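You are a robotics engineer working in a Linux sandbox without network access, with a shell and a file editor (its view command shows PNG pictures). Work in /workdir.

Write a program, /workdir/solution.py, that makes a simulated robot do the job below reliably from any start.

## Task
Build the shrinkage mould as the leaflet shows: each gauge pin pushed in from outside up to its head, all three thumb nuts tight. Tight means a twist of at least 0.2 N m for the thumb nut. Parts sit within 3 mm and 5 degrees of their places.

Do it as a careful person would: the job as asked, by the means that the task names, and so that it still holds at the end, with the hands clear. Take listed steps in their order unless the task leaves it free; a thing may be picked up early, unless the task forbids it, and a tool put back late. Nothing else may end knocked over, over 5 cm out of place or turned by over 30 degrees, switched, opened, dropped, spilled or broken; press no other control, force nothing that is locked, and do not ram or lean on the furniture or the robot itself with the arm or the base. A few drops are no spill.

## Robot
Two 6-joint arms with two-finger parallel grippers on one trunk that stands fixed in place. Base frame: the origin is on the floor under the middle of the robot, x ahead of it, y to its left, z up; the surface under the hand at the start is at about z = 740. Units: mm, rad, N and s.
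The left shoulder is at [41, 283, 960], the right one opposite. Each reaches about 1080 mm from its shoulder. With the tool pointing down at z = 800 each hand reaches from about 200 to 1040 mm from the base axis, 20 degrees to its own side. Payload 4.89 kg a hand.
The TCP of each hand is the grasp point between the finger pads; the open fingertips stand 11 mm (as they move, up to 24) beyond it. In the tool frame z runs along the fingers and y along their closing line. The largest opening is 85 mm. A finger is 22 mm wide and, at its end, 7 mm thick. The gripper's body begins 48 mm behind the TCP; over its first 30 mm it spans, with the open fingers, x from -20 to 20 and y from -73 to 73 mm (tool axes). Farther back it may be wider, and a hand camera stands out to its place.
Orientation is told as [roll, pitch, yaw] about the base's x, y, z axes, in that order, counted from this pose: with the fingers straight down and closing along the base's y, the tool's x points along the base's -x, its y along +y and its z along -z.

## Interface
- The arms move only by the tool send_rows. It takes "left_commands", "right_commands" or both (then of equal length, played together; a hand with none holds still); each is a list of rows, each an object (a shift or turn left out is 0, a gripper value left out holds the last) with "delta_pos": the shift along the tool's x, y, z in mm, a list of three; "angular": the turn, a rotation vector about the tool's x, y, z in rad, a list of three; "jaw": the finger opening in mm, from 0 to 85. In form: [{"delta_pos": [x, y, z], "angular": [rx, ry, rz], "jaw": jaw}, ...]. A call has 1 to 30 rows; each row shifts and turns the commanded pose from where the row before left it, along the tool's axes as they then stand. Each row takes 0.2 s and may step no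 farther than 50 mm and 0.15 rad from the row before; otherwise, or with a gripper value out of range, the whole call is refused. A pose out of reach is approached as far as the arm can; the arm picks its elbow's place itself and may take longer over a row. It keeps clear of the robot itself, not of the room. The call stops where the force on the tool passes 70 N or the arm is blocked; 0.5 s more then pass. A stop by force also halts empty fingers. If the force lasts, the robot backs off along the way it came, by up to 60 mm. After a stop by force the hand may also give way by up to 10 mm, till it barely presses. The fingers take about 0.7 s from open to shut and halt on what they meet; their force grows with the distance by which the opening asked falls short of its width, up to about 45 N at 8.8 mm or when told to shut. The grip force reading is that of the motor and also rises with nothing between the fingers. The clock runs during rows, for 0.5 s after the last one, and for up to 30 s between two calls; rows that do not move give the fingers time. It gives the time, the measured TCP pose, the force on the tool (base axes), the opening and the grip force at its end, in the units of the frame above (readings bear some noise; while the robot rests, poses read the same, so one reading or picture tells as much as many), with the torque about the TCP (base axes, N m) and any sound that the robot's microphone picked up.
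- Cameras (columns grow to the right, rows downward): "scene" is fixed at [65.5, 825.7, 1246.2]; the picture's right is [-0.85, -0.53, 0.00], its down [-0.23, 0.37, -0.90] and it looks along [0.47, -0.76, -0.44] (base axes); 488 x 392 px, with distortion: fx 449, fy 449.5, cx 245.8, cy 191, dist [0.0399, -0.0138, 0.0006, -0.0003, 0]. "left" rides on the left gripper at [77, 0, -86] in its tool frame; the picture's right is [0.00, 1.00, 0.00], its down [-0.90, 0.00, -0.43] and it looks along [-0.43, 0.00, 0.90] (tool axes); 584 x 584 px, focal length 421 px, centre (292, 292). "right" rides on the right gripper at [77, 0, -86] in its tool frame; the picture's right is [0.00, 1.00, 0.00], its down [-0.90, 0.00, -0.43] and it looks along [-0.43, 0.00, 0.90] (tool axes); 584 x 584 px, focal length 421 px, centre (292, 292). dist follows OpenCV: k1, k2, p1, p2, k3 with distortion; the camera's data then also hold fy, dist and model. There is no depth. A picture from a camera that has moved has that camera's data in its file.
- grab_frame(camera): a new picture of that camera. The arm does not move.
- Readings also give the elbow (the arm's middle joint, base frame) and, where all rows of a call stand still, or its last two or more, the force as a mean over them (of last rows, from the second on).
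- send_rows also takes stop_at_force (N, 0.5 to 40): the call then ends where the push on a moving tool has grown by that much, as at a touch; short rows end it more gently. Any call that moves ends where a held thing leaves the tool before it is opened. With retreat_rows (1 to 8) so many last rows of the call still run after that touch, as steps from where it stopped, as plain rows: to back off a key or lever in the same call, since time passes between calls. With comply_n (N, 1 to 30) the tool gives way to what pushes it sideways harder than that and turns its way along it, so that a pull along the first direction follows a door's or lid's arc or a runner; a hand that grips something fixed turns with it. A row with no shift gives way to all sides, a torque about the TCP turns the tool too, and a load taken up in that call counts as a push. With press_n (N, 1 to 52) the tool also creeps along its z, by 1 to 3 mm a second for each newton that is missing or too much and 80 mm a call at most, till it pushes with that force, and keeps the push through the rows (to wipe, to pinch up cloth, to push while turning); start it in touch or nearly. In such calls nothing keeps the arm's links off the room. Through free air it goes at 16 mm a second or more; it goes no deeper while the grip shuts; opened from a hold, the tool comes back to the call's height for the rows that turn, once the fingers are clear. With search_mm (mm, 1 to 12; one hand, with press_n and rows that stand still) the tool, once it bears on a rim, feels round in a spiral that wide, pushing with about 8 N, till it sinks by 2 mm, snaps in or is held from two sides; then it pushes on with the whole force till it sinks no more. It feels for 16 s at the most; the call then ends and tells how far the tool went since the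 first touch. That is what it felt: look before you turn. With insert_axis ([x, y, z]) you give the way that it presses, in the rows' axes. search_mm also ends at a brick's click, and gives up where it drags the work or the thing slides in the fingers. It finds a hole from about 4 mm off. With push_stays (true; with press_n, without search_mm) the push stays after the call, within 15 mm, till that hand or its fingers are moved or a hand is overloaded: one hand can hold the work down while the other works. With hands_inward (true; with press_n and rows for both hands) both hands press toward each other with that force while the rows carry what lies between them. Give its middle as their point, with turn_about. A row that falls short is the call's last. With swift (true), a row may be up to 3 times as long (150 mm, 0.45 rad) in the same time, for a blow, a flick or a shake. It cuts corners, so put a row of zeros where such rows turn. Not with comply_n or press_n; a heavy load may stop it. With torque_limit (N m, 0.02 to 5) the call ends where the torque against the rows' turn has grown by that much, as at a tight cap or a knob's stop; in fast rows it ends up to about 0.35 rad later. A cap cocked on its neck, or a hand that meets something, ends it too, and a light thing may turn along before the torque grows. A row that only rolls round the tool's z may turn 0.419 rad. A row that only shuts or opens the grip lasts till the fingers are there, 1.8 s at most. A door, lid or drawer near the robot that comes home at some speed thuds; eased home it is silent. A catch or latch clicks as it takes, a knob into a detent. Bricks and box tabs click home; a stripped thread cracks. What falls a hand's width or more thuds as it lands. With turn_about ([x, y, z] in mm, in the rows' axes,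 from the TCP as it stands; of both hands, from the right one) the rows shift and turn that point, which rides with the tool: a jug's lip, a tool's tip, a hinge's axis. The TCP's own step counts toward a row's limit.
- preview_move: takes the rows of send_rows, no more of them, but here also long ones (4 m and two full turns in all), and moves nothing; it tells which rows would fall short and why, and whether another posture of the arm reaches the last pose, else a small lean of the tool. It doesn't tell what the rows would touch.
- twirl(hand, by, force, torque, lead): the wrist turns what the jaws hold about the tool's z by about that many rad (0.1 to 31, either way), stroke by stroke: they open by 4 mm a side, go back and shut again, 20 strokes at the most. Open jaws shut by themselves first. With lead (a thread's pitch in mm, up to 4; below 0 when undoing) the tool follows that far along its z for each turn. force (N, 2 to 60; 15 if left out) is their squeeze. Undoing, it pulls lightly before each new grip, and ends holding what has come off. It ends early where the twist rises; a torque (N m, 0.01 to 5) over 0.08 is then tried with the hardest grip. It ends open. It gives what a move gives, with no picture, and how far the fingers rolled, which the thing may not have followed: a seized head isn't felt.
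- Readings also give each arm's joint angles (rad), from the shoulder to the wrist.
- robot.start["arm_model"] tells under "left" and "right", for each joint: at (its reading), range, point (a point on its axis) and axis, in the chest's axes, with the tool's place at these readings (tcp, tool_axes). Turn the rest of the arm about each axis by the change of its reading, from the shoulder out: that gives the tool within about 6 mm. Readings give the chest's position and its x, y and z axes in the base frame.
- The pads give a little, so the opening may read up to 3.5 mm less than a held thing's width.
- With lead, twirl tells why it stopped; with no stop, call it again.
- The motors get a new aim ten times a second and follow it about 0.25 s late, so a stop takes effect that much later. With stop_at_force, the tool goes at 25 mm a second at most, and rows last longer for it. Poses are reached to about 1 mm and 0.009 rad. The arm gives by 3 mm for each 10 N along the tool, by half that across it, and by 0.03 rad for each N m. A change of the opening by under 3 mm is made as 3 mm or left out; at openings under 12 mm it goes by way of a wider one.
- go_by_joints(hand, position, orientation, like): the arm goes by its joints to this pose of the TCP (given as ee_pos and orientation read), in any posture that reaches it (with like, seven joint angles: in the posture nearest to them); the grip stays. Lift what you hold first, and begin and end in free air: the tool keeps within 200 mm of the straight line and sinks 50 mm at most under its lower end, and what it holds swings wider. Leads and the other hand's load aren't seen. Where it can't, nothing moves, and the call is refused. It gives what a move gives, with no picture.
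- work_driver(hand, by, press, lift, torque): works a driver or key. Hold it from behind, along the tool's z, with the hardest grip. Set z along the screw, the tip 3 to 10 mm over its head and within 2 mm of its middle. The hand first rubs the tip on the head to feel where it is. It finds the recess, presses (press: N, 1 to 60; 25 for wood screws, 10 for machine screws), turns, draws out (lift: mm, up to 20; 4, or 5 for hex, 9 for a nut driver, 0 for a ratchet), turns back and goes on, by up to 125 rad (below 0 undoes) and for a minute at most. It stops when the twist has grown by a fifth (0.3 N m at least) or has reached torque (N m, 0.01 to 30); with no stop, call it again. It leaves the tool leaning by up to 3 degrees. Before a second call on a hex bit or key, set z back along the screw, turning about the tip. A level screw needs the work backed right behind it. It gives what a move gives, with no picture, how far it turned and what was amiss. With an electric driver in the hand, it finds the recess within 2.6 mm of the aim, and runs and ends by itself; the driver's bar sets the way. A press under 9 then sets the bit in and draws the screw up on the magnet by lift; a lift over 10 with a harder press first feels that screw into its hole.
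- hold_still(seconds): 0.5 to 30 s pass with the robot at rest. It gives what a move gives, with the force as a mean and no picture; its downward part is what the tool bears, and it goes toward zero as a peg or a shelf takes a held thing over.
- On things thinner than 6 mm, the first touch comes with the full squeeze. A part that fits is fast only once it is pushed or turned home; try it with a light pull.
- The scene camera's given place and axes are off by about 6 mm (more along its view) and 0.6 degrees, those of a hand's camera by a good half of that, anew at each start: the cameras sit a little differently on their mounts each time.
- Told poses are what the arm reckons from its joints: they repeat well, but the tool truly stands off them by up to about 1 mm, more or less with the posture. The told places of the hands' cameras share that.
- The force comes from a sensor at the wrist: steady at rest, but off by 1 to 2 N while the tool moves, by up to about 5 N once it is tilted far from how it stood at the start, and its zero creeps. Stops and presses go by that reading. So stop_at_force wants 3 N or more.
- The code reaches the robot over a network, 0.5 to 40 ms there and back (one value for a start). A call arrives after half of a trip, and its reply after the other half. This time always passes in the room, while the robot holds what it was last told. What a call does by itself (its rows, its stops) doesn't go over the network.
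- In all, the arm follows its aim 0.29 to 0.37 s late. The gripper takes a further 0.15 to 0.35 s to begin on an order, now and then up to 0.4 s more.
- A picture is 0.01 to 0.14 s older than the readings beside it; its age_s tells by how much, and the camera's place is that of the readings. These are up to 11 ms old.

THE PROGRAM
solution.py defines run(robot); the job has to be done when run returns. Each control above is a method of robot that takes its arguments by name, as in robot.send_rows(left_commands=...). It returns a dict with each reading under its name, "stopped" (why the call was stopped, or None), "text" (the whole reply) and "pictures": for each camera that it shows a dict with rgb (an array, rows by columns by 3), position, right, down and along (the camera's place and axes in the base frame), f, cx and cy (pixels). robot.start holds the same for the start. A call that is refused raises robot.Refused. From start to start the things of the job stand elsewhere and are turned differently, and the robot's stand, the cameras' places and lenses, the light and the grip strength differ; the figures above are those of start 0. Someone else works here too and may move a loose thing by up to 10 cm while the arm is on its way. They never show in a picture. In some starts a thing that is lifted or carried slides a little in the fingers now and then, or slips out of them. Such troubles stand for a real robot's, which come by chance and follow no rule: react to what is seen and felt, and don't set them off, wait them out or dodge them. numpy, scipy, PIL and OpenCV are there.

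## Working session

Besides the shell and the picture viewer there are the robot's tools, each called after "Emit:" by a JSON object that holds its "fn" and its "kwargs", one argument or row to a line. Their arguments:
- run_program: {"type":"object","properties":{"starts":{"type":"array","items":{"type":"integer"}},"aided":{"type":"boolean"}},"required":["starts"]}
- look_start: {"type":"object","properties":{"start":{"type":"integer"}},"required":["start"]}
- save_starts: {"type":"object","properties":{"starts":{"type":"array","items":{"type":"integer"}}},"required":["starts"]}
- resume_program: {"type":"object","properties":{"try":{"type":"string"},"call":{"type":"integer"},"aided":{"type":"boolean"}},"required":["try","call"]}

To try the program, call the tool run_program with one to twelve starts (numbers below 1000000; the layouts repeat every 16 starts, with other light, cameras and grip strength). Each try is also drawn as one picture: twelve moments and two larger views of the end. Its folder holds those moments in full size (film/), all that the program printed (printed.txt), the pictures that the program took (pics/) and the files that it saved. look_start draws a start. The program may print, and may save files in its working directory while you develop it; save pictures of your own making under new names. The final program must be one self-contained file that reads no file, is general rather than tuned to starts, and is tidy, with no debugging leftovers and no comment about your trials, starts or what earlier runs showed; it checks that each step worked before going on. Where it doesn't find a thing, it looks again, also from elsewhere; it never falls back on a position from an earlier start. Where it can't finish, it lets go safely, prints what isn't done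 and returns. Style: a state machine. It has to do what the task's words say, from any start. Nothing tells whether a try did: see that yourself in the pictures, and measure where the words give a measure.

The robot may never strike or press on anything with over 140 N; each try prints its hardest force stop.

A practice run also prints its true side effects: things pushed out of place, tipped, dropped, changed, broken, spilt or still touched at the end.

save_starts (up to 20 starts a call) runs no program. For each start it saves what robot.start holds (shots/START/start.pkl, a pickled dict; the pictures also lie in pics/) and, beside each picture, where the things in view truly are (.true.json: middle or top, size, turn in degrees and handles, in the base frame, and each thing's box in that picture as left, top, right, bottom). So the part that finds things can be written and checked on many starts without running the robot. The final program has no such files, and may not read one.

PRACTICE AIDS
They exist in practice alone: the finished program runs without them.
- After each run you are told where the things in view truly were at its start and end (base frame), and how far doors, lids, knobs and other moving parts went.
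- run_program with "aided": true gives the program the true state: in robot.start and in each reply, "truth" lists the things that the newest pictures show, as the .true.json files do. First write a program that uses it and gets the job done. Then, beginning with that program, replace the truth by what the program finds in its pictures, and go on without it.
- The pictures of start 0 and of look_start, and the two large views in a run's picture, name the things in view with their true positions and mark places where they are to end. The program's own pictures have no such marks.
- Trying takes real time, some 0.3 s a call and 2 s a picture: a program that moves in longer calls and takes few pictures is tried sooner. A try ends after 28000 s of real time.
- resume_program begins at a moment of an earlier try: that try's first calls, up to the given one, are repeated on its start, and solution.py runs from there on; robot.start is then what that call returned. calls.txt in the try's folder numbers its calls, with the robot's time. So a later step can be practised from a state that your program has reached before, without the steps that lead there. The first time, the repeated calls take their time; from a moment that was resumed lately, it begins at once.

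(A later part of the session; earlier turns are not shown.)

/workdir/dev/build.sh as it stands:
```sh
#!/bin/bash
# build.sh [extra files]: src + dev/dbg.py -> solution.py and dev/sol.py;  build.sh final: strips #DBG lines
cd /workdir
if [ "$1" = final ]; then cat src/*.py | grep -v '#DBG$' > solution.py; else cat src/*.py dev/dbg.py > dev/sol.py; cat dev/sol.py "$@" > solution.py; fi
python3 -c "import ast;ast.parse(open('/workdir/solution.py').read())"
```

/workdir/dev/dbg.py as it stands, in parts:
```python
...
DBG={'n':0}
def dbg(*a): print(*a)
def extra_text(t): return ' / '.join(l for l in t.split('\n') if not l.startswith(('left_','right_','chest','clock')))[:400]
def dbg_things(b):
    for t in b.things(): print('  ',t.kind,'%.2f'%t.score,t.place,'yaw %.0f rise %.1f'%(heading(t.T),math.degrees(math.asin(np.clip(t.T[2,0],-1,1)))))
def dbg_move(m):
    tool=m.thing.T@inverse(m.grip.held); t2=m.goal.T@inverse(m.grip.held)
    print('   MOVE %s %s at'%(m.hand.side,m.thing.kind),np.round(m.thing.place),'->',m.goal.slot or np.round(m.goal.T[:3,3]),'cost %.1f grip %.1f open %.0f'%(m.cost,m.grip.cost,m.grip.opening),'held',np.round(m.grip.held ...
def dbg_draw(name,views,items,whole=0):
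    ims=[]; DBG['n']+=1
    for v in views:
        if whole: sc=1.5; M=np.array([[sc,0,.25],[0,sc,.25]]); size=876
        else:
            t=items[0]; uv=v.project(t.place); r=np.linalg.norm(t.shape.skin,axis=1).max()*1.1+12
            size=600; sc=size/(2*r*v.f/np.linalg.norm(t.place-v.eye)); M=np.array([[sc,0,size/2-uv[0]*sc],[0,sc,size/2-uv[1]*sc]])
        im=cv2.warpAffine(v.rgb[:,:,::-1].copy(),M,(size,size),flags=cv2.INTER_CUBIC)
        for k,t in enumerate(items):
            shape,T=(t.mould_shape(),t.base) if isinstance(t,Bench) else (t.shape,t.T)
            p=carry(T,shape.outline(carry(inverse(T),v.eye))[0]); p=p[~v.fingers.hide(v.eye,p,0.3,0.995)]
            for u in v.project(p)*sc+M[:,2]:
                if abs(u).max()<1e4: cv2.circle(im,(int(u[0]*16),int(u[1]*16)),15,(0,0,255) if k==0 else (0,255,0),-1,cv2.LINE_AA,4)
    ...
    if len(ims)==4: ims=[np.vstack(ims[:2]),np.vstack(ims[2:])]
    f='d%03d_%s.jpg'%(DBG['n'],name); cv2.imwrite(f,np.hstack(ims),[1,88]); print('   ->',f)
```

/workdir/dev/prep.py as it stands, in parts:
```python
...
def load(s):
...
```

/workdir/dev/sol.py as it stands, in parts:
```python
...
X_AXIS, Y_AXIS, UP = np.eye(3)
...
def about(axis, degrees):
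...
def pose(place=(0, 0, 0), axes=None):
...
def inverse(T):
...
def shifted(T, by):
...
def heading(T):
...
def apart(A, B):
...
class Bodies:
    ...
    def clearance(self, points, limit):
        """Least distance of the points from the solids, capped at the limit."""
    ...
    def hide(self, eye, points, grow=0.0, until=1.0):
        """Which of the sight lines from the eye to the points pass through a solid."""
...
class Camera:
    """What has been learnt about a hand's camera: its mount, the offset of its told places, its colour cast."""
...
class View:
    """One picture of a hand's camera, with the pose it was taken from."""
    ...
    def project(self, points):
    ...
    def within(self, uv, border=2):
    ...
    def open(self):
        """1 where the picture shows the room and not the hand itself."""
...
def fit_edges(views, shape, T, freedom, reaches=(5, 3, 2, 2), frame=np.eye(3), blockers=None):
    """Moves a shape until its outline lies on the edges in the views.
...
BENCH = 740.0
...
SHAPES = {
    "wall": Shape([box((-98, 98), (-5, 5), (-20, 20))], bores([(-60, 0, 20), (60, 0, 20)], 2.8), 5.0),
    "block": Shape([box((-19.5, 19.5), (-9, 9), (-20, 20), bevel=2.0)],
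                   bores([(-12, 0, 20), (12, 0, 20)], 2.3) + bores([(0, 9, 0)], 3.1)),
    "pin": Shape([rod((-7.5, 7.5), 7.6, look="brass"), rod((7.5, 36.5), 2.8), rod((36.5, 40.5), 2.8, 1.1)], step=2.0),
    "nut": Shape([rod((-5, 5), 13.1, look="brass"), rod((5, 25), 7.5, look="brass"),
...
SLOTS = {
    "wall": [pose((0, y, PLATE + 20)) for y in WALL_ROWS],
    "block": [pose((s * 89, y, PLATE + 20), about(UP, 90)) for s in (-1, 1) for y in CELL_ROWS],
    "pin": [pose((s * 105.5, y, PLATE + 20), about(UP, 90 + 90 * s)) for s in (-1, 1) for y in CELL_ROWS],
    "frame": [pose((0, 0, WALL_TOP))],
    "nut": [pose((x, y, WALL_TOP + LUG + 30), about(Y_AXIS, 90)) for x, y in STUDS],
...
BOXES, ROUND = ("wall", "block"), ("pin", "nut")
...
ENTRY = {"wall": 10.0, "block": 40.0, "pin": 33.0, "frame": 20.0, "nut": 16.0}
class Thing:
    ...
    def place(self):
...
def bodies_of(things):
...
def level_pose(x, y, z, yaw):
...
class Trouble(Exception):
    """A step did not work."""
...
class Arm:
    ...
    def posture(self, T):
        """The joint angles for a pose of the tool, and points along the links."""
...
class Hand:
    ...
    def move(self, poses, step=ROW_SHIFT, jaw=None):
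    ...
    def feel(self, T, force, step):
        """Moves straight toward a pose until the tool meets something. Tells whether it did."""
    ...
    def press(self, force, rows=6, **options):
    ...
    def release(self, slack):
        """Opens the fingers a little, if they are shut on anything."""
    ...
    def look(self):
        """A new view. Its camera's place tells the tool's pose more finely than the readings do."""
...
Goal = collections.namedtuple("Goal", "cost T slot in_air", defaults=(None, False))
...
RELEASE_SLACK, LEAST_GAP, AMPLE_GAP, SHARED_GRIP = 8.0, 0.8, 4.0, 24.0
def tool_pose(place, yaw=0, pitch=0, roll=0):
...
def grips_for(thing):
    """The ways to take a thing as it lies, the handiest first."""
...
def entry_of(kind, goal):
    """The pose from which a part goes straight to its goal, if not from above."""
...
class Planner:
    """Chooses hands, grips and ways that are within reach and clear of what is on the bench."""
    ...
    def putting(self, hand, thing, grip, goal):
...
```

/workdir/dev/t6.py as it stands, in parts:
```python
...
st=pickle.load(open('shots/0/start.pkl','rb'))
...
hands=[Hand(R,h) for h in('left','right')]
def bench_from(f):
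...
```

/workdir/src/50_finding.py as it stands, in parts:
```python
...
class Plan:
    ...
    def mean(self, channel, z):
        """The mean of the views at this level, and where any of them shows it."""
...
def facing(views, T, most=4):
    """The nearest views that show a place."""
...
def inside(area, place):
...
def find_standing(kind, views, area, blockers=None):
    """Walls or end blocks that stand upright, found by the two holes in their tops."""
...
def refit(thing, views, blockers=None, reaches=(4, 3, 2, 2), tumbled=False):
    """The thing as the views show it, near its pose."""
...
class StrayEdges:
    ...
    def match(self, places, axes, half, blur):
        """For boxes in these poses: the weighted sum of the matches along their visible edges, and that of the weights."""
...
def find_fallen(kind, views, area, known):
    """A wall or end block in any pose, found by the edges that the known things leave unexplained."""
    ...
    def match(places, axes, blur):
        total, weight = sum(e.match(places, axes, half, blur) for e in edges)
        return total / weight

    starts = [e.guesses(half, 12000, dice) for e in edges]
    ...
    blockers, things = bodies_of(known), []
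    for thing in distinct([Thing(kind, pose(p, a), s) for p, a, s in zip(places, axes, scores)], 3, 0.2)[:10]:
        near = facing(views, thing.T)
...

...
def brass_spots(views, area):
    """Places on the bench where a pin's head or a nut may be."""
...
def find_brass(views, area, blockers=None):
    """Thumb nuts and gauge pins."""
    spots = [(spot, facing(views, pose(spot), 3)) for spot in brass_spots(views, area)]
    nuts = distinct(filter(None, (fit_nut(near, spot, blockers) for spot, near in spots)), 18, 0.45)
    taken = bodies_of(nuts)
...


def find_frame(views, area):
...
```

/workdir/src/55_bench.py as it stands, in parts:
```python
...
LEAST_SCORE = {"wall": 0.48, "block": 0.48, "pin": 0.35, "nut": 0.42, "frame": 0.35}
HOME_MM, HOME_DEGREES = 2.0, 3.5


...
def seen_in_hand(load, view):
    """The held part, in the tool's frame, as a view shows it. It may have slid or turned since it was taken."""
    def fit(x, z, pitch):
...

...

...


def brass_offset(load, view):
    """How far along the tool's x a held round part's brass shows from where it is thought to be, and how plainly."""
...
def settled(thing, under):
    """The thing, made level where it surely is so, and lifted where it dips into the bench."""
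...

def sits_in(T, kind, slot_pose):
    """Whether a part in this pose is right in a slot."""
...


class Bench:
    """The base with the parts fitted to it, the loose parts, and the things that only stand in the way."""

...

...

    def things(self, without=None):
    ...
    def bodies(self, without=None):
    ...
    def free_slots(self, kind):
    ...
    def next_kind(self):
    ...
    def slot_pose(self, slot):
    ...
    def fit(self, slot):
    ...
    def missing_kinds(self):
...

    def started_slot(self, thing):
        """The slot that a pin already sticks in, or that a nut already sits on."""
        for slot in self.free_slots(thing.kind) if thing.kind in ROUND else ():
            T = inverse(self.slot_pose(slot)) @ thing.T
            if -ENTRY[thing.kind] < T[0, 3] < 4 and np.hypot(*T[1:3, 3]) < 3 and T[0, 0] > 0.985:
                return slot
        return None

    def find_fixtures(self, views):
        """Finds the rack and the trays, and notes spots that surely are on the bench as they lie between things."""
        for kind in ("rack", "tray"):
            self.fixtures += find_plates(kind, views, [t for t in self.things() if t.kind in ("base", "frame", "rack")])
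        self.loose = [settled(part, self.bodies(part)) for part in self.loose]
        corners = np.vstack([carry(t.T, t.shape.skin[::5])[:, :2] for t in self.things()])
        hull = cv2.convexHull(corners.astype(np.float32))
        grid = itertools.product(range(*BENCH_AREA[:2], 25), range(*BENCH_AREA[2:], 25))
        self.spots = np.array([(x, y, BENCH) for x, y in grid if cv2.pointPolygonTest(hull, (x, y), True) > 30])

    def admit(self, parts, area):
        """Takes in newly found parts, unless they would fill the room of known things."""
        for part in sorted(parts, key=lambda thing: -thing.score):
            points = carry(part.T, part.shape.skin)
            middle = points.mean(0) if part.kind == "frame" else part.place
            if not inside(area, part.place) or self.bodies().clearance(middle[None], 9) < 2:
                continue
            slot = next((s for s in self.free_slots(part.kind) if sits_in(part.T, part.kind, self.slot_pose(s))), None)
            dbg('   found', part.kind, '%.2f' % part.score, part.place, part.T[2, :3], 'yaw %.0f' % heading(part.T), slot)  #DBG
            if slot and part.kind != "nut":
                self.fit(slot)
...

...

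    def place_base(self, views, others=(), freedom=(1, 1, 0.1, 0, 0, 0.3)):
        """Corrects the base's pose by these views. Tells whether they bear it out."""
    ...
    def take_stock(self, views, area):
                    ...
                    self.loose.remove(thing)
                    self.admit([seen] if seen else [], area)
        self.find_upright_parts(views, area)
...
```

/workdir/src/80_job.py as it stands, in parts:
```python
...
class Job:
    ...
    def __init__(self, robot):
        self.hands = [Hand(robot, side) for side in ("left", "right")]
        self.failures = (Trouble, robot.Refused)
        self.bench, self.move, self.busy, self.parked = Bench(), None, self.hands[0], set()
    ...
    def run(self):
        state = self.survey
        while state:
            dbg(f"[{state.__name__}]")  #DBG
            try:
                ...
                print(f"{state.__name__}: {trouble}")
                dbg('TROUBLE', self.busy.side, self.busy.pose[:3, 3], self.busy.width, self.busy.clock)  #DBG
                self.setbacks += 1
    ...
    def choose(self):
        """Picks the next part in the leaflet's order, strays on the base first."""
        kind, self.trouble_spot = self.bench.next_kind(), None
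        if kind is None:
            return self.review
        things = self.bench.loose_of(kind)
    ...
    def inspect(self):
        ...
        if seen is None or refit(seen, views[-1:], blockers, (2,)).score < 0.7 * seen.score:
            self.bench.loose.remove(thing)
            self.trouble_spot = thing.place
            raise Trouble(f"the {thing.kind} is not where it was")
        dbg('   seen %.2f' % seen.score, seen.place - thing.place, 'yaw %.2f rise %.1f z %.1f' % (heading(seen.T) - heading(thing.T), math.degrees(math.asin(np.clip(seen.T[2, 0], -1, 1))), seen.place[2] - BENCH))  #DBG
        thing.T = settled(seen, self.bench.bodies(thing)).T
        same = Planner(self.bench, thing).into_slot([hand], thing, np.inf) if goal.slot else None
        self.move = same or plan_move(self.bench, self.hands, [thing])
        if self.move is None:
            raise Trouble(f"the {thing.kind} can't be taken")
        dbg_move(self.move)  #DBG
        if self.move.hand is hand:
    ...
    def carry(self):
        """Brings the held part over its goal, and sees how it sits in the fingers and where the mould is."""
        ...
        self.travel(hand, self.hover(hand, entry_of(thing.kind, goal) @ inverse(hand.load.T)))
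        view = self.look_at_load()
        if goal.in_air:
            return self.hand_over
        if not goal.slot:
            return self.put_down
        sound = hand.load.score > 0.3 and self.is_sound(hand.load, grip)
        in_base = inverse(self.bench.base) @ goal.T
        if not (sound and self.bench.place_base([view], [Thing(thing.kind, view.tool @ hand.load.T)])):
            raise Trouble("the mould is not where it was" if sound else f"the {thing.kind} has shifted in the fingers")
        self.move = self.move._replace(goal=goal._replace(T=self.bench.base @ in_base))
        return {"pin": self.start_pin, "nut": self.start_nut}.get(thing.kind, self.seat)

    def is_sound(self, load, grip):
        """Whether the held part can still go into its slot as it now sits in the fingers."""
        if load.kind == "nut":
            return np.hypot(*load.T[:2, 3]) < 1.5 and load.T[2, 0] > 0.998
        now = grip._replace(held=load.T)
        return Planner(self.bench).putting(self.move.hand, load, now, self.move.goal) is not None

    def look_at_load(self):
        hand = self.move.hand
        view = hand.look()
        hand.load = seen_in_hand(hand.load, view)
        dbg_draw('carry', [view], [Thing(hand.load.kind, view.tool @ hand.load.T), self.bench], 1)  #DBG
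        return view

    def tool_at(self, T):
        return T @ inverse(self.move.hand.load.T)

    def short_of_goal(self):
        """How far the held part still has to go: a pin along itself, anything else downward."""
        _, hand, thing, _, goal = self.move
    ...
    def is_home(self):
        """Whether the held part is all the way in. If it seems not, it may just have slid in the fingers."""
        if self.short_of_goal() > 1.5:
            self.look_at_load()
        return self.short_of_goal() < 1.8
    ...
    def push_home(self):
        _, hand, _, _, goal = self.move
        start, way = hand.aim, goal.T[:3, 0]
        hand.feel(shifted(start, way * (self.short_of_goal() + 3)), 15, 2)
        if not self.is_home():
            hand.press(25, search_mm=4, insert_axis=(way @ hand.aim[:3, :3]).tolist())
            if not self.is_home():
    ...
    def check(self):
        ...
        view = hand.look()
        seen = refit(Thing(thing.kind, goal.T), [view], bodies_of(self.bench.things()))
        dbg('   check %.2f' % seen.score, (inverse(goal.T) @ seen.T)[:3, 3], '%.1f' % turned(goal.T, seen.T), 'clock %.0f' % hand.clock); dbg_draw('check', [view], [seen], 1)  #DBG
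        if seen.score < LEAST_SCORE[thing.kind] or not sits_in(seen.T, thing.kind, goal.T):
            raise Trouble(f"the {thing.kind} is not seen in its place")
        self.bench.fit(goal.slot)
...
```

View /workdir/view/a.png

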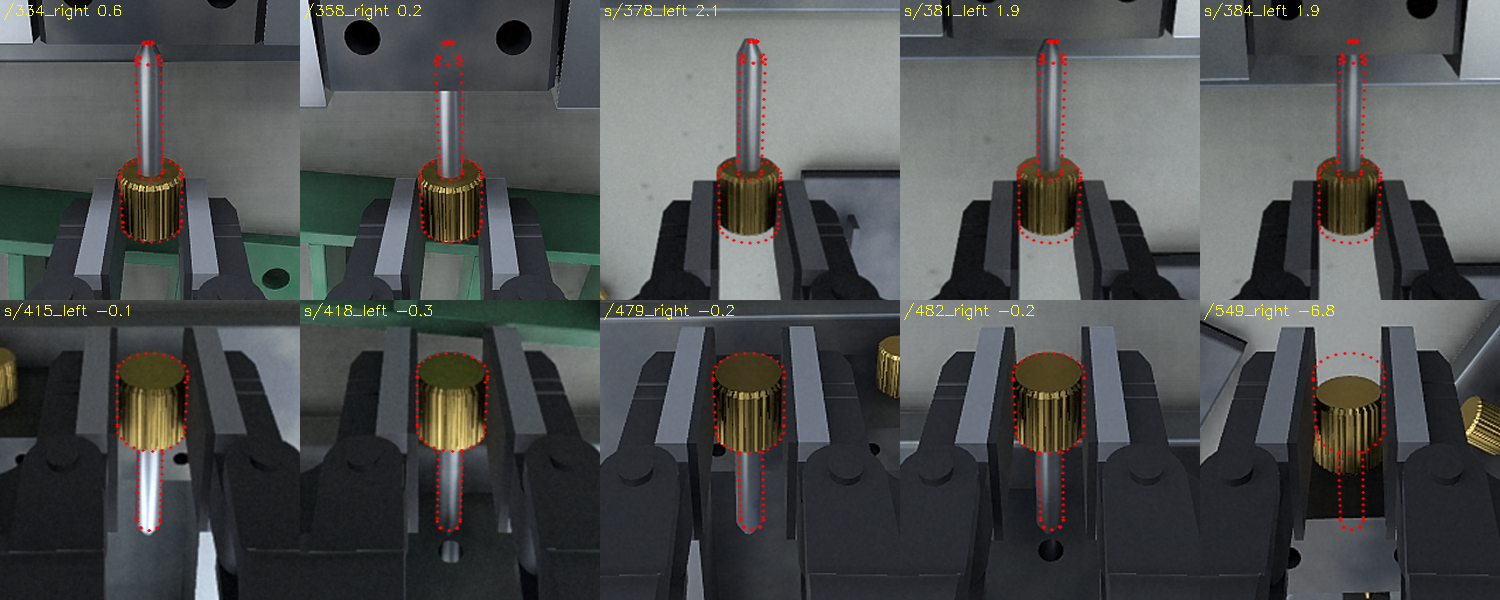

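```bash
cd /workdir && python3 - <<'EOF'
p='/workdir/src/50_finding.py'; s=open(p).read()
s=s.replace('''        total, weight = sum(e.match(places, axes, half, blur) for e in edges)
        return total / weight
''','''        sums = np.zeros((2, len(places)))
        for stray in edges:
            shown = stray.view.within(stray.view.project(places), -half.max() / 2)
            sums[:, shown] += stray.match(places[shown], axes[shown], half, blur)
        return sums[0] / (sums[1] + 200)
''')
s=s.replace('''    spots = [(spot, facing(views, pose(spot), 3)) for spot in brass_spots(views, area)]
''','''    spots = [(spot, near) for spot in brass_spots(views, area) if (near := facing(views, pose(spot), 3))]
''')
s=s.replace("for p, a, s in zip(places, axes, scores)], 3, 0.2)[:10]:","for p, a, s in zip(places, axes, scores)], 3, 0.15)[:12]:")
open(p,'w').write(s)

p='/workdir/src/55_bench.py'; s=open(p).read()
a=s.index("def sits_in("); b=s.index("class Bench:")
s=s[:a]+s[b:]
s=s.replace("HOME_MM, HOME_DEGREES = 2.0, 3.5\n","")
a=s.index("    def started_slot("); b=s.index("    def find_fixtures(")
s=s[:a]+'''    def started_slot(self, thing):
        """The slot that a pin already sticks in, or that a nut already sits on. Nothing else could hold it there."""
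        for slot in self.free_slots(thing.kind) if thing.kind in ROUND else ():
            x, y, z = carry(inverse(self.slot_pose(slot)), thing.place)
            if -ENTRY[thing.kind] < x < 6 and math.hypot(y, z) < 6:
                return slot
        return None

    def likeliest_pose(self, thing, without=None):
        """A thing's pose, set right by what it sticks in or lies on."""
        slot = self.started_slot(thing)
        if slot is None:
            return settled(thing, self.bodies(without)).T
        T = self.slot_pose(slot)
        return T @ pose((min(carry(inverse(T), thing.place)[0], 0), 0, 0))

    def is_filled(self, slot, views):
        """Whether the views show a part all the way in a slot."""
        kind, T = slot[0], self.slot_pose(slot)
        blockers = bodies_of([thing for thing in self.things() if thing.kind != kind or apart(thing.T, T) > 1])
        freedom, way = ((2, 0.1, 0.1, 0, 0, 0), -T[:3, 0]) if kind in ROUND else ((0.3, 0.3, 0.05, 0, 0, 0.1), UP)
        fits = [fit_edges(views, SHAPES[kind], shifted(T, out * way), freedom, (3, 2, 2), T[:3, :3], blockers)
                for out in (0, 4, 7, 10)]
        seen, score = max(fits, key=lambda fit: fit[1] - 0.005 * apart(fit[0], T))
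        dbg('   filled?', slot, '%.2f' % score, (inverse(T) @ seen)[:3, 3], np.array([f[1] for f in fits]))  #DBG
        return score > LEAST_SCORE[kind] and apart(seen, T) < 2.5

'''+s[b:]
a=s.index("    def admit("); b=s.index("    def place_base(")
s=s[:a]+'''    def is_phantom(self, part, views):
        """Whether a newly found part would fill the room of a known thing, or is only known brass seen amiss."""
        points = carry(part.T, part.shape.skin)
        if self.bodies().clearance((points.mean(0) if part.kind == "frame" else part.place)[None], 9) < 2:
            return True
        if self.loose and bodies_of(self.loose).clearance(points, 9) < -3.5:
            return True
        brass = bodies_of([thing for thing in self.things() if thing.kind in ROUND and part.kind in ROUND])
        hidden = [brass.hide(view.eye, part.place[None], until=9.0)[0] for view in views if brass]
        return sum(hidden) >= 0.5 * len(views)

    def admit(self, parts, views, area):
        """Takes in newly found parts. One that is right in a slot counts as fitted, but for a nut: it may be slack."""
        for part in sorted(parts, key=lambda thing: -thing.score):
            near = facing(views, part.T)
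            if inside(area, part.place) and not self.is_phantom(part, near):
                slots = [slot for slot in self.free_slots(part.kind) if apart(self.slot_pose(slot), part.T) < 7]
                dbg('   found', part.kind, '%.2f' % part.score, part.place, part.T[2, :3], 'yaw %.0f' % heading(part.T), slots)  #DBG
                if slots and part.kind != "nut" and self.is_filled(slots[0], near):
                    self.fit(slots[0])
                else:
                    self.loose.append(Thing(part.kind, self.likeliest_pose(part), part.score))

    def find_upright_parts(self, views, area):
        """Looks for the parts that are missing or next in turn, as they commonly stand or lie."""
        kinds, blockers = self.missing_kinds() + [self.next_kind()], bodies_of(self.things())
        if "frame" in kinds:
            self.admit(find_frame(views, area), views, area)
        if set(ROUND) & set(kinds):
            self.admit([part for part in find_brass(views, area, blockers) if part.kind in kinds], views, area)
        for kind in BOXES:
            if kind in kinds:
                self.admit(find_standing(kind, views, area, blockers), views, area)

    def find_fallen_parts(self, views, area):
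        for kind in BOXES:
            if kind in self.missing_kinds():
                self.admit(find_fallen(kind, views, area, self.things()), views, area)

'''+s[b:]
s=s.replace("                    self.admit([seen] if seen else [], area)","                    self.admit([seen] if seen else [], views, area)")
s=s.replace('''"""The held part, in the tool's frame, as a view shows it.''','''"""A held wall, block or frame, in the tool's frame, as a view shows it.''')
open(p,'w').write(s)

p='/workdir/src/80_job.py'; s=open(p).read()
s=s.replace("        thing.T = settled(seen, self.bench.bodies(thing)).T\n","        thing.T = self.bench.likeliest_pose(seen, thing)\n")
s=s.replace('''        self.bench.loose.remove(thing)
        if started and''','''        self.bench.loose.remove(thing)
        if thing.kind in ROUND:
            view = hand.look()
            offset, plainness = brass_offset(hand.load, view)
            dbg('   taken %.1f %.2f' % (offset, plainness)); dbg_draw('taken', [view], [Thing(thing.kind, view.tool @ hand.load.T)])  #DBG
            if abs(offset) > 3.5 or plainness < 0.08:
                hand.release(RELEASE_SLACK)
                raise Trouble(f"the {thing.kind} is not between the fingers as it should be")
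            hand.load.T = shifted(hand.load.T, offset * X_AXIS)
        if started and''')
a=s.index("        view = self.look_at_load()\n        if goal.in_air"); b=s.index("    def tool_at(")
s=s[:a]+'''        view = self.look_at_load()
        if goal.in_air:
            return self.hand_over
        if not goal.slot:
            return self.put_down
        in_base = inverse(self.bench.base) @ goal.T
        if not self.bench.place_base([view], [Thing(thing.kind, view.tool @ hand.load.T)]):
            raise Trouble("the mould is not where it was")
        goal = goal._replace(T=self.bench.base @ in_base)
        self.move = self.move._replace(goal=goal)
        if thing.kind not in ROUND and Planner(self.bench).putting(hand, thing, grip._replace(held=hand.load.T), goal) is None:
            raise Trouble(f"the {thing.kind} can't be set in as it now sits in the fingers")
        return {"pin": self.start_pin, "nut": self.start_nut}.get(thing.kind, self.seat)

    def look_at_load(self):
        """Sees how the held part sits in the fingers. A pin or nut that has slid is not brought to its slot."""
        _, hand, thing, _, goal = self.move
        view = hand.look()
        if thing.kind in ROUND:
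            offset, plainness = brass_offset(hand.load, view)
            dbg('   brass %.1f %.2f' % (offset, plainness))  #DBG
            unsure = abs(offset) > 0.9 or plainness < 0.08
        else:
            hand.load = seen_in_hand(hand.load, view)
            unsure = hand.load.score < 0.3
        dbg_draw('carry', [view], [Thing(hand.load.kind, view.tool @ hand.load.T), self.bench], 1)  #DBG
        if unsure and goal.slot:
            raise Trouble(f"the {thing.kind} has slid in the fingers")
        return view

'''+s[b:]
s=s.replace('''        if self.short_of_goal() > 1.5:
            self.look_at_load()''','''        if self.short_of_goal() > 1.5 and self.move.thing.kind not in ROUND:
            self.look_at_load()''')
s=s.replace('''        self.look_at_load()
        hand.move([self.tool_at(entry_of("pin", goal))], 3)
''','''        self.look_at_load()
''')
s=s.replace("hand.feel(shifted(start, way * (self.short_of_goal() + 3)), 15, 2)","hand.feel(shifted(hand.aim, way * (self.short_of_goal() + 3)), 12, 2)").replace("        start, way = hand.aim, goal.T[:3, 0]\n","        way = goal.T[:3, 0]\n")
s=s.replace("hand.press(25, search_mm=4,","hand.press(14, search_mm=3,")
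a=s.index("        seen = refit(Thing(thing.kind, goal.T), [view]"); b=s.index("            raise Trouble(f\"the {thing.kind} is not seen in its place\")")
s=s[:a]+'''        dbg('   clock %.0f' % hand.clock); dbg_draw('check', [view], [Thing(thing.kind, goal.T)])  #DBG
        if not self.bench.is_filled(goal.slot, [view]):
'''+s[b:]
s=s.replace("self.failures = (Trouble, robot.Refused)","self.failures = (Trouble, robot.Refused, ArithmeticError, LookupError, ValueError)")
s=s.replace("""                dbg('TROUBLE', self.busy.side""","""                if not isinstance(trouble, Trouble): import traceback; dbg('CRASH', traceback.format_exc())  #DBG
                dbg('TROUBLE', self.busy.side""")
open(p,'w').write(s)

p='/workdir/dev/dbg.py'; s=open(p).read()
s=s.replace("    ims=[]; DBG['n']+=1\n","""    ims=[]; DBG['n']+=1
    import pickle
    plain=lambda t:('bench',t.base,t.fitted,[plain(x) for x in t.loose],[plain(x) for x in t.fixtures],t.spots) if isinstance(t,Bench) else (t.kind,t.T)
    pickle.dump(([dict(png=cv2.imencode('.png',v.rgb)[1],told=v.told,mount=v.camera.mount,gains=v.camera.gains,f=v.f,centre=v.centre,jaw=v.jaw) for v in views],[plain(t) for t in items],plain(DBG['bench'])),open('d%03d_%s.pkl'%(DBG['n'],name),'wb'))
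""")
open(p,'w').write(s)
p='/workdir/src/80_job.py'; s=open(p).read()
s=s.replace("        state = self.survey\n","        state = self.survey\n        DBG['bench'] = self.bench  #DBG\n",1)
open(p,'w').write(s)
EOF
cat >> dev/util.py <<'EOF'
def moment(f):
    """views, items, bench of a dNNN_*.pkl"""
    import pickle
    vs,items,b=pickle.load(open(f,'rb')); views=[]
    for d in vs:
        c=Camera(); c.mount,c.gains=d['mount'],d['gains']; T=d['told']
        views.append(View(dict(rgb=cv2.imdecode(d['png'],1),f=d['f'],cx=d['centre'][0]+.5,cy=d['centre'][1]+.5,right=T[:3,0],down=T[:3,1],along=T[:3,2],position=T[:3,3]),c,d['jaw']))
    def un(t):
        if t[0]!='bench': return Thing(*t)
        B=Bench(); B.base,B.fitted,B.loose,B.fixtures,B.spots=t[1],t[2],[un(x) for x in t[3]],[un(x) for x in t[4]],t[5]; return B
    return views,[un(t) for t in items],un(b)
EOF
cat > dev/log.sh <<'EOF'
#!/bin/bash
# log.sh RUNDIR [from-pattern]: condensed log
grep -v "call send_rows {'stop_at.*changed by as much\|^\[\(choose\|inspect\|pick\|carry\|seat\|check\|start_pin\|push_home\)\|^   \(wall\|block\|base\|nut\|tray\|rack\|leaflet\|frame\|pin\) " $1/printed.txt | awk -v p="${2:-MOVE}" '$0~p{f=1} f' | uniq | cut -c1-${3:-210} | sed 's/^   -> \(d[0-9]*\)_.*/@\1/' | awk '/^@/{t=$0;next} {print (t?t:"") $0; t=""}'
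EOF
chmod +x dev/log.sh; dev/build.sh; df -h /workdir | tail -1; du -sh runs; time python3 dev/t4.py runs/006_start12 2>&1 | grep -c found; python3 dev/t4.py runs/006_start14 2>&1 | cut -c1-150 | grep -v "found [wbf]"
```

```text
/dev/vda        252G  2.0G   80G   3% /
446M	runs
20
   found nut 0.87 [827.15 468.29 753.89] [-0.15 -0.    0.99] yaw 7 []
   found nut 0.86 [667.6  518.25 753.4 ] [-0.1  -0.    0.99] yaw 68 []
   found nut 0.82 [977.05 512.62 753.47] [-0.12 -0.    0.99] yaw 131 []
   found pin 0.70 [ 628.46 -404.03  748.16] [ 0.03 -0.    1.  ] yaw 20 []
   found pin 0.69 [525.4  404.85 748.2 ] [0.03 0.   1.  ] yaw -93 []
   found pin 0.67 [747.48 -59.67 747.96] [-0.02  0.    1.  ] yaw -48 []
   found pin 0.61 [599.54  -7.4  746.65] [0.17 0.   0.99] yaw 98 []
   found pin 0.58 [598.76 460.07 756.09] [-0.14  0.    0.99] yaw -134 []
   found pin 0.50 [539.25 459.29 753.32] [-0.11  0.    0.99] yaw -87 []
   MOVE right wall at [ 721. -230.  768.] -> ('wall', 2) cost 2.0 grip 0.0 open 26 held [ 0.   0.  17.5] lean 0/0 cpu 25
   MOVE right wall at [ 852. -359.  766.] -> ('wall', 3) cost 2.6 grip 1.5 open 26 held [ 0.   0.  28.5] lean 4/0 cpu 25
   MOVE right wall at [ 767. -233.  768.] -> ('wall', 1) cost 5.2 grip 3.0 open 26 held [-0.   0.  17.5] lean 15/15 cpu 25
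   MOVE right wall at [ 813. -236.  768.] -> [560. 130. 760.] cost 1.7 grip 0.0 open 26 held [ 0.   0.  17.5] lean 0/0 cpu 26
   MOVE left wall at [560. 130. 760.] -> ('wall', 0) cost 1.1 grip 0.0 open 26 held [ 0.   0.  17.5] lean 0/0 cpu 26
   MOVE right block at [ 629. -244.  760.] -> ('block', 1) cost 0.9 grip 0.0 open 34 held [ 0.   0.  18.4] lean 0/0 cpu 26
   MOVE right block at [ 646. -334.  760.] -> ('block', 2) cost 1.1 grip 0.0 open 34 held [ 0.   0.  18.4] lean 0/0 cpu 26
   MOVE left block at [655. -63. 760.] -> ('block', 3) cost 0.8 grip 0.0 open 34 held [ 0.   0.  18.4] lean 0/0 cpu 26
   MOVE right block at [ 660. -447.  760.] -> ('block', 0) cost 3.2 grip 0.0 open 34 held [ 0.   0.  18.4] lean 0/0 cpu 26
   MOVE right block at [ 787. -381.  760.] -> ('block', 5) cost 4.6 grip 3.0 open 34 held [-0.   0.  18.4] lean 15/15 cpu 27
   MOVE right block at [1008. -182.  760.] -> [910. -70. 760.] cost 7.0 grip 5.0 open 34 held [-0.   0.  18.4] lean 30/30 cpu 27
   MOVE right block at [910. -70. 760.] -> ('block', 4) cost 5.9 grip 3.0 open 34 held [-0.   0.  18.4] lean 15/15 cpu 27
   MOVE left pin at [747. -60. 748.] -> ('pin', 5) cost 1.9 grip 0.0 open 29 held [-6.5  0.  19.3] lean 0/0 cpu 27
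   MOVE left pin at [599. 460. 756.] -> ('pin', 2) cost 2.3 grip 0.0 open 29 held [ 6.5  0.  19.3] lean 0/0 cpu 27
   MOVE right pin at [ 628. -404.  748.] -> ('pin', 1) cost 2.8 grip 0.0 open 29 held [ 6.5  0.  19.3] lean 0/0 cpu 28
   MOVE left pin at [539. 459. 756.] -> ('pin', 4) cost 7.6 grip 4.8 open 23 held [-6.5 -0.  19.3] lean 20/0 cpu 28
   MOVE right pin at [600.  -7. 748.] -> [560.  20. 748.] cost 3.4 grip 2.0 open 29 held [ 6.5  0.  21. ] lean 10/0 cpu 29
   MOVE left pin at [560.  20. 748.] -> ('pin', 3) cost 1.8 grip 0.0 open 29 held [ 6.5  0.  19.3] lean 0/0 cpu 29
   MOVE left pin at [525. 405. 748.] -> [550. 155. 748.] cost 8.6 grip 7.0 open 62 held [-6.5 16.5 16.3] lean 0/0 cpu 29
   MOVE right pin at [550. 155. 748.] -> ('pin', 0) cost 3.3 grip 0.0 open 29 held [-6.5  0.  19.3] lean 0/0 cpu 29
   MOVE left frame at [755. 349. 740.] -> ('frame', 0) cost 1.7 grip 0.0 open 71 held [ 0.   0.  27.2] lean 0/0 cpu 29
   MOVE left nut at [668. 518. 753.] -> [710. 330. 770.] cost 3.0 grip 1.0 open 42 held [-0.  0. 18.] lean 32/52 cpu 30
   MOVE left nut at [710. 330. 770.] -> ('nut', 0) cost 0.5 grip 0.0 open 42 held [ 0.  0. 18.] lean 0/0 cpu 30
   MOVE left nut at [827. 468. 754.] -> [810. 355. 770.] cost 3.1 grip 1.0 open 42 held [-0.  0. 18.] lean 36/45 cpu 31
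   MOVE left nut at [810. 355. 770.] -> ('nut', 2) cost 1.0 grip 0.0 open 42 held [ 0.  0. 18.] lean 0/0 cpu 31
   MOVE left nut at [977. 513. 753.] -> [835. 355. 754.] cost 2.8 grip 1.0 open 42 held [ 0.  0. 18.] lean 37/36 cpu 37
   MOVE left nut at [835. 355. 754.] -> [560.  55. 754.] cost 1.5 grip 0.0 open 42 held [ 0.  0. 18.] lean 6/6 cpu 43
   MOVE left nut at [560.  55. 754.] -> [560. 130. 754.] cost 0.7 grip 0.0 open 42 held [ 0.  0. 18.] lean 6/6 cpu 49
   MOVE left nut at [560. 130. 754.] -> [560.  55. 754.] cost 0.4 grip 0.0 open 42 held [ 0.  0. 18.] lean 6/6 cpu 55
   MOVE left nut at [560.  55. 754.] -> [560. 130. 754.] cost 0.7 grip 0.0 open 42 held [ 0.  0. 18.] lean 6/6 cpu 61
   MOVE left nut at [560. 130. 754.] -> [560.  55. 754.] cost 0.4 grip 0.0 open 42 held [ 0.  0. 18.] lean 6/6 cpu 68
   MOVE left nut at [560.  55. 754.] -> [560. 130. 754.] cost 0.7 grip 0.0 open 42 held [ 0.  0. 18.] lean 6/6 cpu 74
   MOVE left nut at [560. 130. 754.] -> [560.  55. 754.] cost 0.4 grip 0.0 open 42 held [ 0.  0. 18.] lean 6/6 cpu 79
   MOVE left nut at [560.  55. 754.] -> [560. 130. 754.] cost 0.7 grip 0.0 open 42 held [ 0.  0. 18.] lean 6/6 cpu 85
   MOVE left nut at [560. 130. 754.] -> [560.  55. 754.] cost 0.4 grip 0.0 open 42 held [ 0.  0. 18.] lean 6/6 cpu 91
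   MOVE left nut at [560.  55. 754.] -> [560. 130. 754.] cost 0.7 grip 0.0 open 42 held [ 0.  0. 18.] lean 6/6 cpu 96
   MOVE left nut at [560. 130. 754.] -> [560.  55. 754.] cost 0.4 grip 0.0 open 42 held [ 0.  0. 18.] lean 6/6 cpu 102
   MOVE left nut at [560.  55. 754.] -> [560. 130. 754.] cost 0.7 grip 0.0 open 42 held [ 0.  0. 18.] lean 6/6 cpu 108
   MOVE left nut at [560. 130. 754.] -> [560.  55. 754.] cost 0.4 grip 0.0 open 42 held [ 0.  0. 18.] lean 6/6 cpu 113
   MOVE left nut at [560.  55. 754.] -> [560. 130. 754.] cost 0.7 grip 0.0 open 42 held [ 0.  0. 18.] lean 6/6 cpu 119
real	1m8.314s
user	0m58.694s
sys	0m11.120s
```

```bash
cd /workdir && python3 - <<'EOF'
import sys; sys.path.insert(0,'dev')
from t6 import *
for s in range(16):
    d=json.load(open(sorted(glob.glob(f'shots/{s}/pics/*scene.true.json'))[0]))
    d=d if isinstance(d,list) else d.get('things',d)
    t=[x for x in d if 'base' in x['name']][0]
    yaw=[v for k,v in t.items() if 'turn' in k][0]
    B=level_pose(*t['middle'][:2],BENCH,yaw); out=[]
    for i in range(3):
        p=(B@SLOTS['nut'][i])[:3,3]
        out.append(max((h.arm.posture(tool_pose(p+(0,0,55)))[0][2],h.side[0],round(np.linalg.norm((p-h.arm.root)[:2]))) for h in hands))
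    print(s,t['middle'][:2],yaw,[(round(a,2),b,c) for a,b,c in out])
print(hands[0].arm.root, np.array(st['arm_model']['left']['range']))
b=bench_from('/tmp/bench_runs_006_start14.pkl'); print(b.base,[ (t.kind,t.place,heading(t.T)) for t in b.fixtures])
EOF
```

```text
Traceback (most recent call last):
  File "<stdin>", line 7, in <module>
IndexError: list index out of range
```

```bash
cd /workdir && ls shots/0 shots/0/pics; cat dev/lst.py; head -c 600 shots/14/*scene*.true.json shots/14/pics/*scene*.true.json
```

```text
shots/0:
pics
start.pkl

shots/0/pics:
000_left.json
000_left.png
000_left.true.json
000_right.json
000_right.png
000_right.true.json
000_scene.json
000_scene.png
000_scene.true.json
import json
for s in range(16):
    t={}
    for c in ['scene','left','right']:
        for th in json.load(open(f'shots/{s}/pics/000_{c}.true.json'))['things']:
            t[(th['name'],tuple(th['centre']))]=th
    print('start',s)
    for n in sorted(set(k[0] for k in t)):
        print('  ',n[:10],' '.join('(%d,%d,%d y%d%s)'%(*v['centre'],v['yaw'],' T%d'%v['tilt'] if v['tilt'] else '') for k,v in t.items() if k[0]==n))
==> shots/14/pics/000_scene.true.json <==
{"time_s": 0.0, "things": [{"name": "mould base", "centre": [790.0, 113.0, 778.0], "size": [230.0, 250.0, 76.0], "yaw": 94.0, "tilt": 0, "foot_top_z": [740.0, 816.0], "box": [174, 160, 298, 231]}, {"name": "mould wall", "centre": [722.0, -229.0, 768.0], "size": [196.0, 10.0, 40.0], "yaw": -94.0, "tilt": 0, "foot_top_z": [748.0, 788.0], "box": [305, 151, 344, 179]}, {"name": "mould wall", "centre": [768.0, -232.0, 768.0], "size": [196.0, 10.0, 40.0], "yaw": -94.0, "tilt": 0, "foot_top_z": [748.0, 788.0], "box": [293, 147, 333, 175]}, {"name": "mould wall", "centre": [813.0, -235.0, 768.0], "sizhead: cannot open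 'shots/14/*scene*.true.json' for reading: No such file or directory
```

```bash
cd /workdir && python3 - <<'EOF'
import sys; sys.path.insert(0,'dev')
from t6 import *
for s in range(16):
    t=[x for c in ('scene','left','right') for x in json.load(open(f'shots/{s}/pics/000_{c}.true.json'))['things'] if 'base' in x['name']][0]
    B=level_pose(*t['centre'][:2],BENCH,t['yaw']); out=[]
    for i in range(3):
        p=(B@SLOTS['nut'][i])[:3,3]
        out.append(max((h.arm.posture(tool_pose(p+(0,0,55)))[0][2],h.side[0],round(np.linalg.norm((p-h.arm.root)[:2]))) for h in hands))
    print(s,t['centre'][:2],t['yaw'],[(round(float(a),2),b,c) for a,b,c in out])
print(hands[0].arm.root, np.array(st['arm_model']['left']['range']))
b=bench_from('/tmp/bench_runs_006_start14.pkl'); print(b.base,[ (t.kind,t.place,heading(t.T)) for t in b.fixtures])
for i in range(3):
    for k in range(3): b.fitted.pop(('nut',k),None)
    T=b.slot_pose(('nut',i)); P=Planner(b); n=Thing('nut',T); g=grips_for(n)[0]
    print(i,T[:3,3],[[None if (x:=P.putting(h,n,g,Goal(0,T@pose(axes=about(X_AXIS,r)),('nut',i)))) is None else round(x,1) for r in range(0,360,30)] for h in hands])
EOF
```

```text
0 [507.0, -3.0] -172.0 [(1.92, 'r', 556), (1.85, 'l', 578), (2.09, 'l', 492)]
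1 [745.0, -34.0] 92.0 [(1.49, 'r', 691), (0.68, 'r', 863), (0.5, 'l', 884)]
2 [525.0, -50.0] -90.0 [(1.51, 'r', 684), (1.95, 'l', 542), (2.15, 'r', 471)]
3 [649.0, 111.0] 93.0 [(1.86, 'l', 573), (1.09, 'l', 790), (1.31, 'l', 737)]
4 [718.0, 42.0] 179.0 [(1.28, 'r', 745), (1.18, 'l', 769), (1.6, 'l', 657)]
5 [492.0, 17.0] -88.0 [(1.55, 'l', 673), (2.15, 'l', 472), (2.09, 'r', 494)]
6 [575.0, 0.0] -90.0 [(1.25, 'l', 753), (1.96, 'l', 542), (1.96, 'r', 542)]
7 [580.0, -9.0] -1.0 [(1.75, 'l', 612), (1.94, 'r', 549), (1.62, 'r', 651)]
8 [563.0, 64.0] -89.0 [(1.43, 'l', 708), (2.09, 'l', 492), (1.86, 'l', 574)]
9 [719.0, 46.0] 95.0 [(1.56, 'l', 670), (0.55, 'r', 879), (0.93, 'l', 822)]
10 [638.0, -79.0] -3.0 [(1.45, 'l', 702), (1.89, 'r', 563), (1.55, 'r', 672)]
11 [592.0, 67.0] 87.0 [(1.94, 'l', 547), (1.21, 'l', 764), (1.41, 'l', 711)]
12 [725.0, -50.0] -90.0 [(0.7, 'r', 859), (1.49, 'l', 690), (1.67, 'r', 636)]
13 [675.0, -100.0] -90.0 [(1.08, 'r', 793), (1.68, 'r', 632), (1.88, 'r', 568)]
14 [790.0, 113.0] 94.0 [(1.47, 'l', 695), (0.0, 'r', 971), (0.63, 'l', 869)]
15 [643.0, -51.0] -90.0 [(1.11, 'r', 785), (1.7, 'l', 627), (1.89, 'r', 565)]
[ 60.  419.9 960. ] [[-2.97  2.97]
 [-1.66  1.95]
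 [ 0.    0.  ]
 [ 0.03  2.86]
 [-1.15  4.76]
 [-2.97  2.97]
 [-3.05  3.05]]
[[ -0.07  -1.     0.   789.52]
 [  1.    -0.07   0.   112.25]
 [  0.     0.     1.   740.  ]
 [  0.     0.     0.     1.  ]] [('leaflet', array([974.52, 109.59, 740.  ]), 8.283018062486756), ('rack', array([ 789.89, -234.46,  740.  ]), 86.30258275270536), ('tray', array([569.34, 400.64, 740.  ]), 89.98633461308489), ('tray', array([ 568.9 , -200.93,  740.  ]), -89.96733149766253)]
0 [679.75 105.08 832.  ] [[np.float64(0.2), np.float64(0.1), np.float64(0.1), np.float64(0.0), np.float64(0.0), np.float64(0.1), np.float64(0.1), np.float64(0.2), np.float64(0.2), np.float64(1.2), None, np.float64(0.2)], [np.float64(0.1), np.float64(0.1), np.float64(0.0), np.float64(0.0), np.float64(0.1), np.float64(0.2), np.float64(0.2), np.float64(0.5), None, np.float64(0.8), np.float64(0.2), np.float64(0.2)]]
1 [903.2   59.54 832.  ] [[None, None, None, None, None, None, None, None, None, None, None, None], [None, None, None, None, None, None, None, None, None, None, None, None]]
2 [895.38 179.28 832.  ] [[np.float64(0.5), np.float64(0.5), np.float64(0.4), np.float64(0.4), np.float64(0.4), np.float64(0.4), np.float64(0.5), np.float64(0.6), np.float64(0.6), None, np.float64(1.6), np.float64(0.6)], [None, None, None, None, None, None, None, None, None, None, None, None]]
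```

```bash
cd /workdir && python3 - <<'EOF'
p='/workdir/dev/dbg.py'; s=open(p).read()
s=s.replace("def dbg(*a): print(*a)","""import builtins
def dbg(*a):
    if 'bench' not in DBG: builtins.print(*a); return
    with open('log.txt','a') as f: builtins.print(*a,file=f)
def print(*a):
    dbg(*a)
    if 'bench' in DBG: builtins.print(str(a[0])[:70])
def dbg_state(job):
    import pickle
    b=job.bench
    pickle.dump(dict(base=b.base,fitted=b.fitted,loose=[(t.kind,t.T) for t in b.loose],fixtures=[(t.kind,t.T) for t in b.fixtures],spots=b.spots,
        hands=[(h.camera.mount,h.camera.offset,h.camera.gains,h.bias) for h in job.hands],busy=job.hands.index(job.busy)),open('state_%04d.pkl'%job.busy.clock,'wb'))
    dbg('   state at clock %.1f'%job.busy.clock)
def dbg_restore(job,blob):
    import pickle,base64
    d=pickle.loads(base64.b64decode(blob)); b=job.bench
    b.base,b.fitted,b.spots=d['base'],d['fitted'],d['spots']; b.loose=[Thing(*t) for t in d['loose']]; b.fixtures=[Thing(*t) for t in d['fixtures']]
    for h,(m,o,g,bias) in zip(job.hands,d['hands']):
        h.camera.mount,h.camera.offset,h.camera.gains,h.bias=m,o,g,bias; h.aim=h.pose=shifted(h.pose,bias)
    job.busy=job.hands[d['busy']]""")
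s=s.replace("for t in b.things(): print(","for t in b.things(): dbg(").replace("    print('   MOVE","    dbg('   MOVE").replace("print('   ->',f)","dbg('   ->',f)")
open(p,'w').write(s)
p='/workdir/src/80_job.py'; s=open(p).read()
s=s.replace("        DBG['bench'] = self.bench  #DBG\n","        DBG['bench'] = self.bench  #DBG\n        if 'resume' in DBG: dbg_restore(self, DBG['resume']); state = self.choose  #DBG\n")
s=s.replace("        kind, self.trouble_spot = self.bench.next_kind(), None\n","        kind, self.trouble_spot = self.bench.next_kind(), None\n        dbg_state(self)  #DBG\n")
open(p,'w').write(s)
EOF
sed -i 's#\$1/printed.txt#$1/log.txt#; s#\\|^   \\(wall#\\|state at clock\\|^   \\(wall#' dev/log.sh
cat > dev/resume.sh <<'EOF'
#!/bin/bash
# resume.sh runs/NNN_startS/state_CCCC.pkl : builds a solution that resumes from that state; prints the call to resume at
cd /workdir; echo "DBG['resume']='$(base64 -w0 $1)'" > /tmp/resume.py; dev/build.sh /tmp/resume.py $2
c=$(basename $1 .pkl | sed 's/state_0*//'); awk -v c=$c '$2<c+1{l=$0} END{print l}' $(dirname $1)/calls.txt
EOF
chmod +x dev/resume.sh; dev/build.sh
```

```text
(no output)
```

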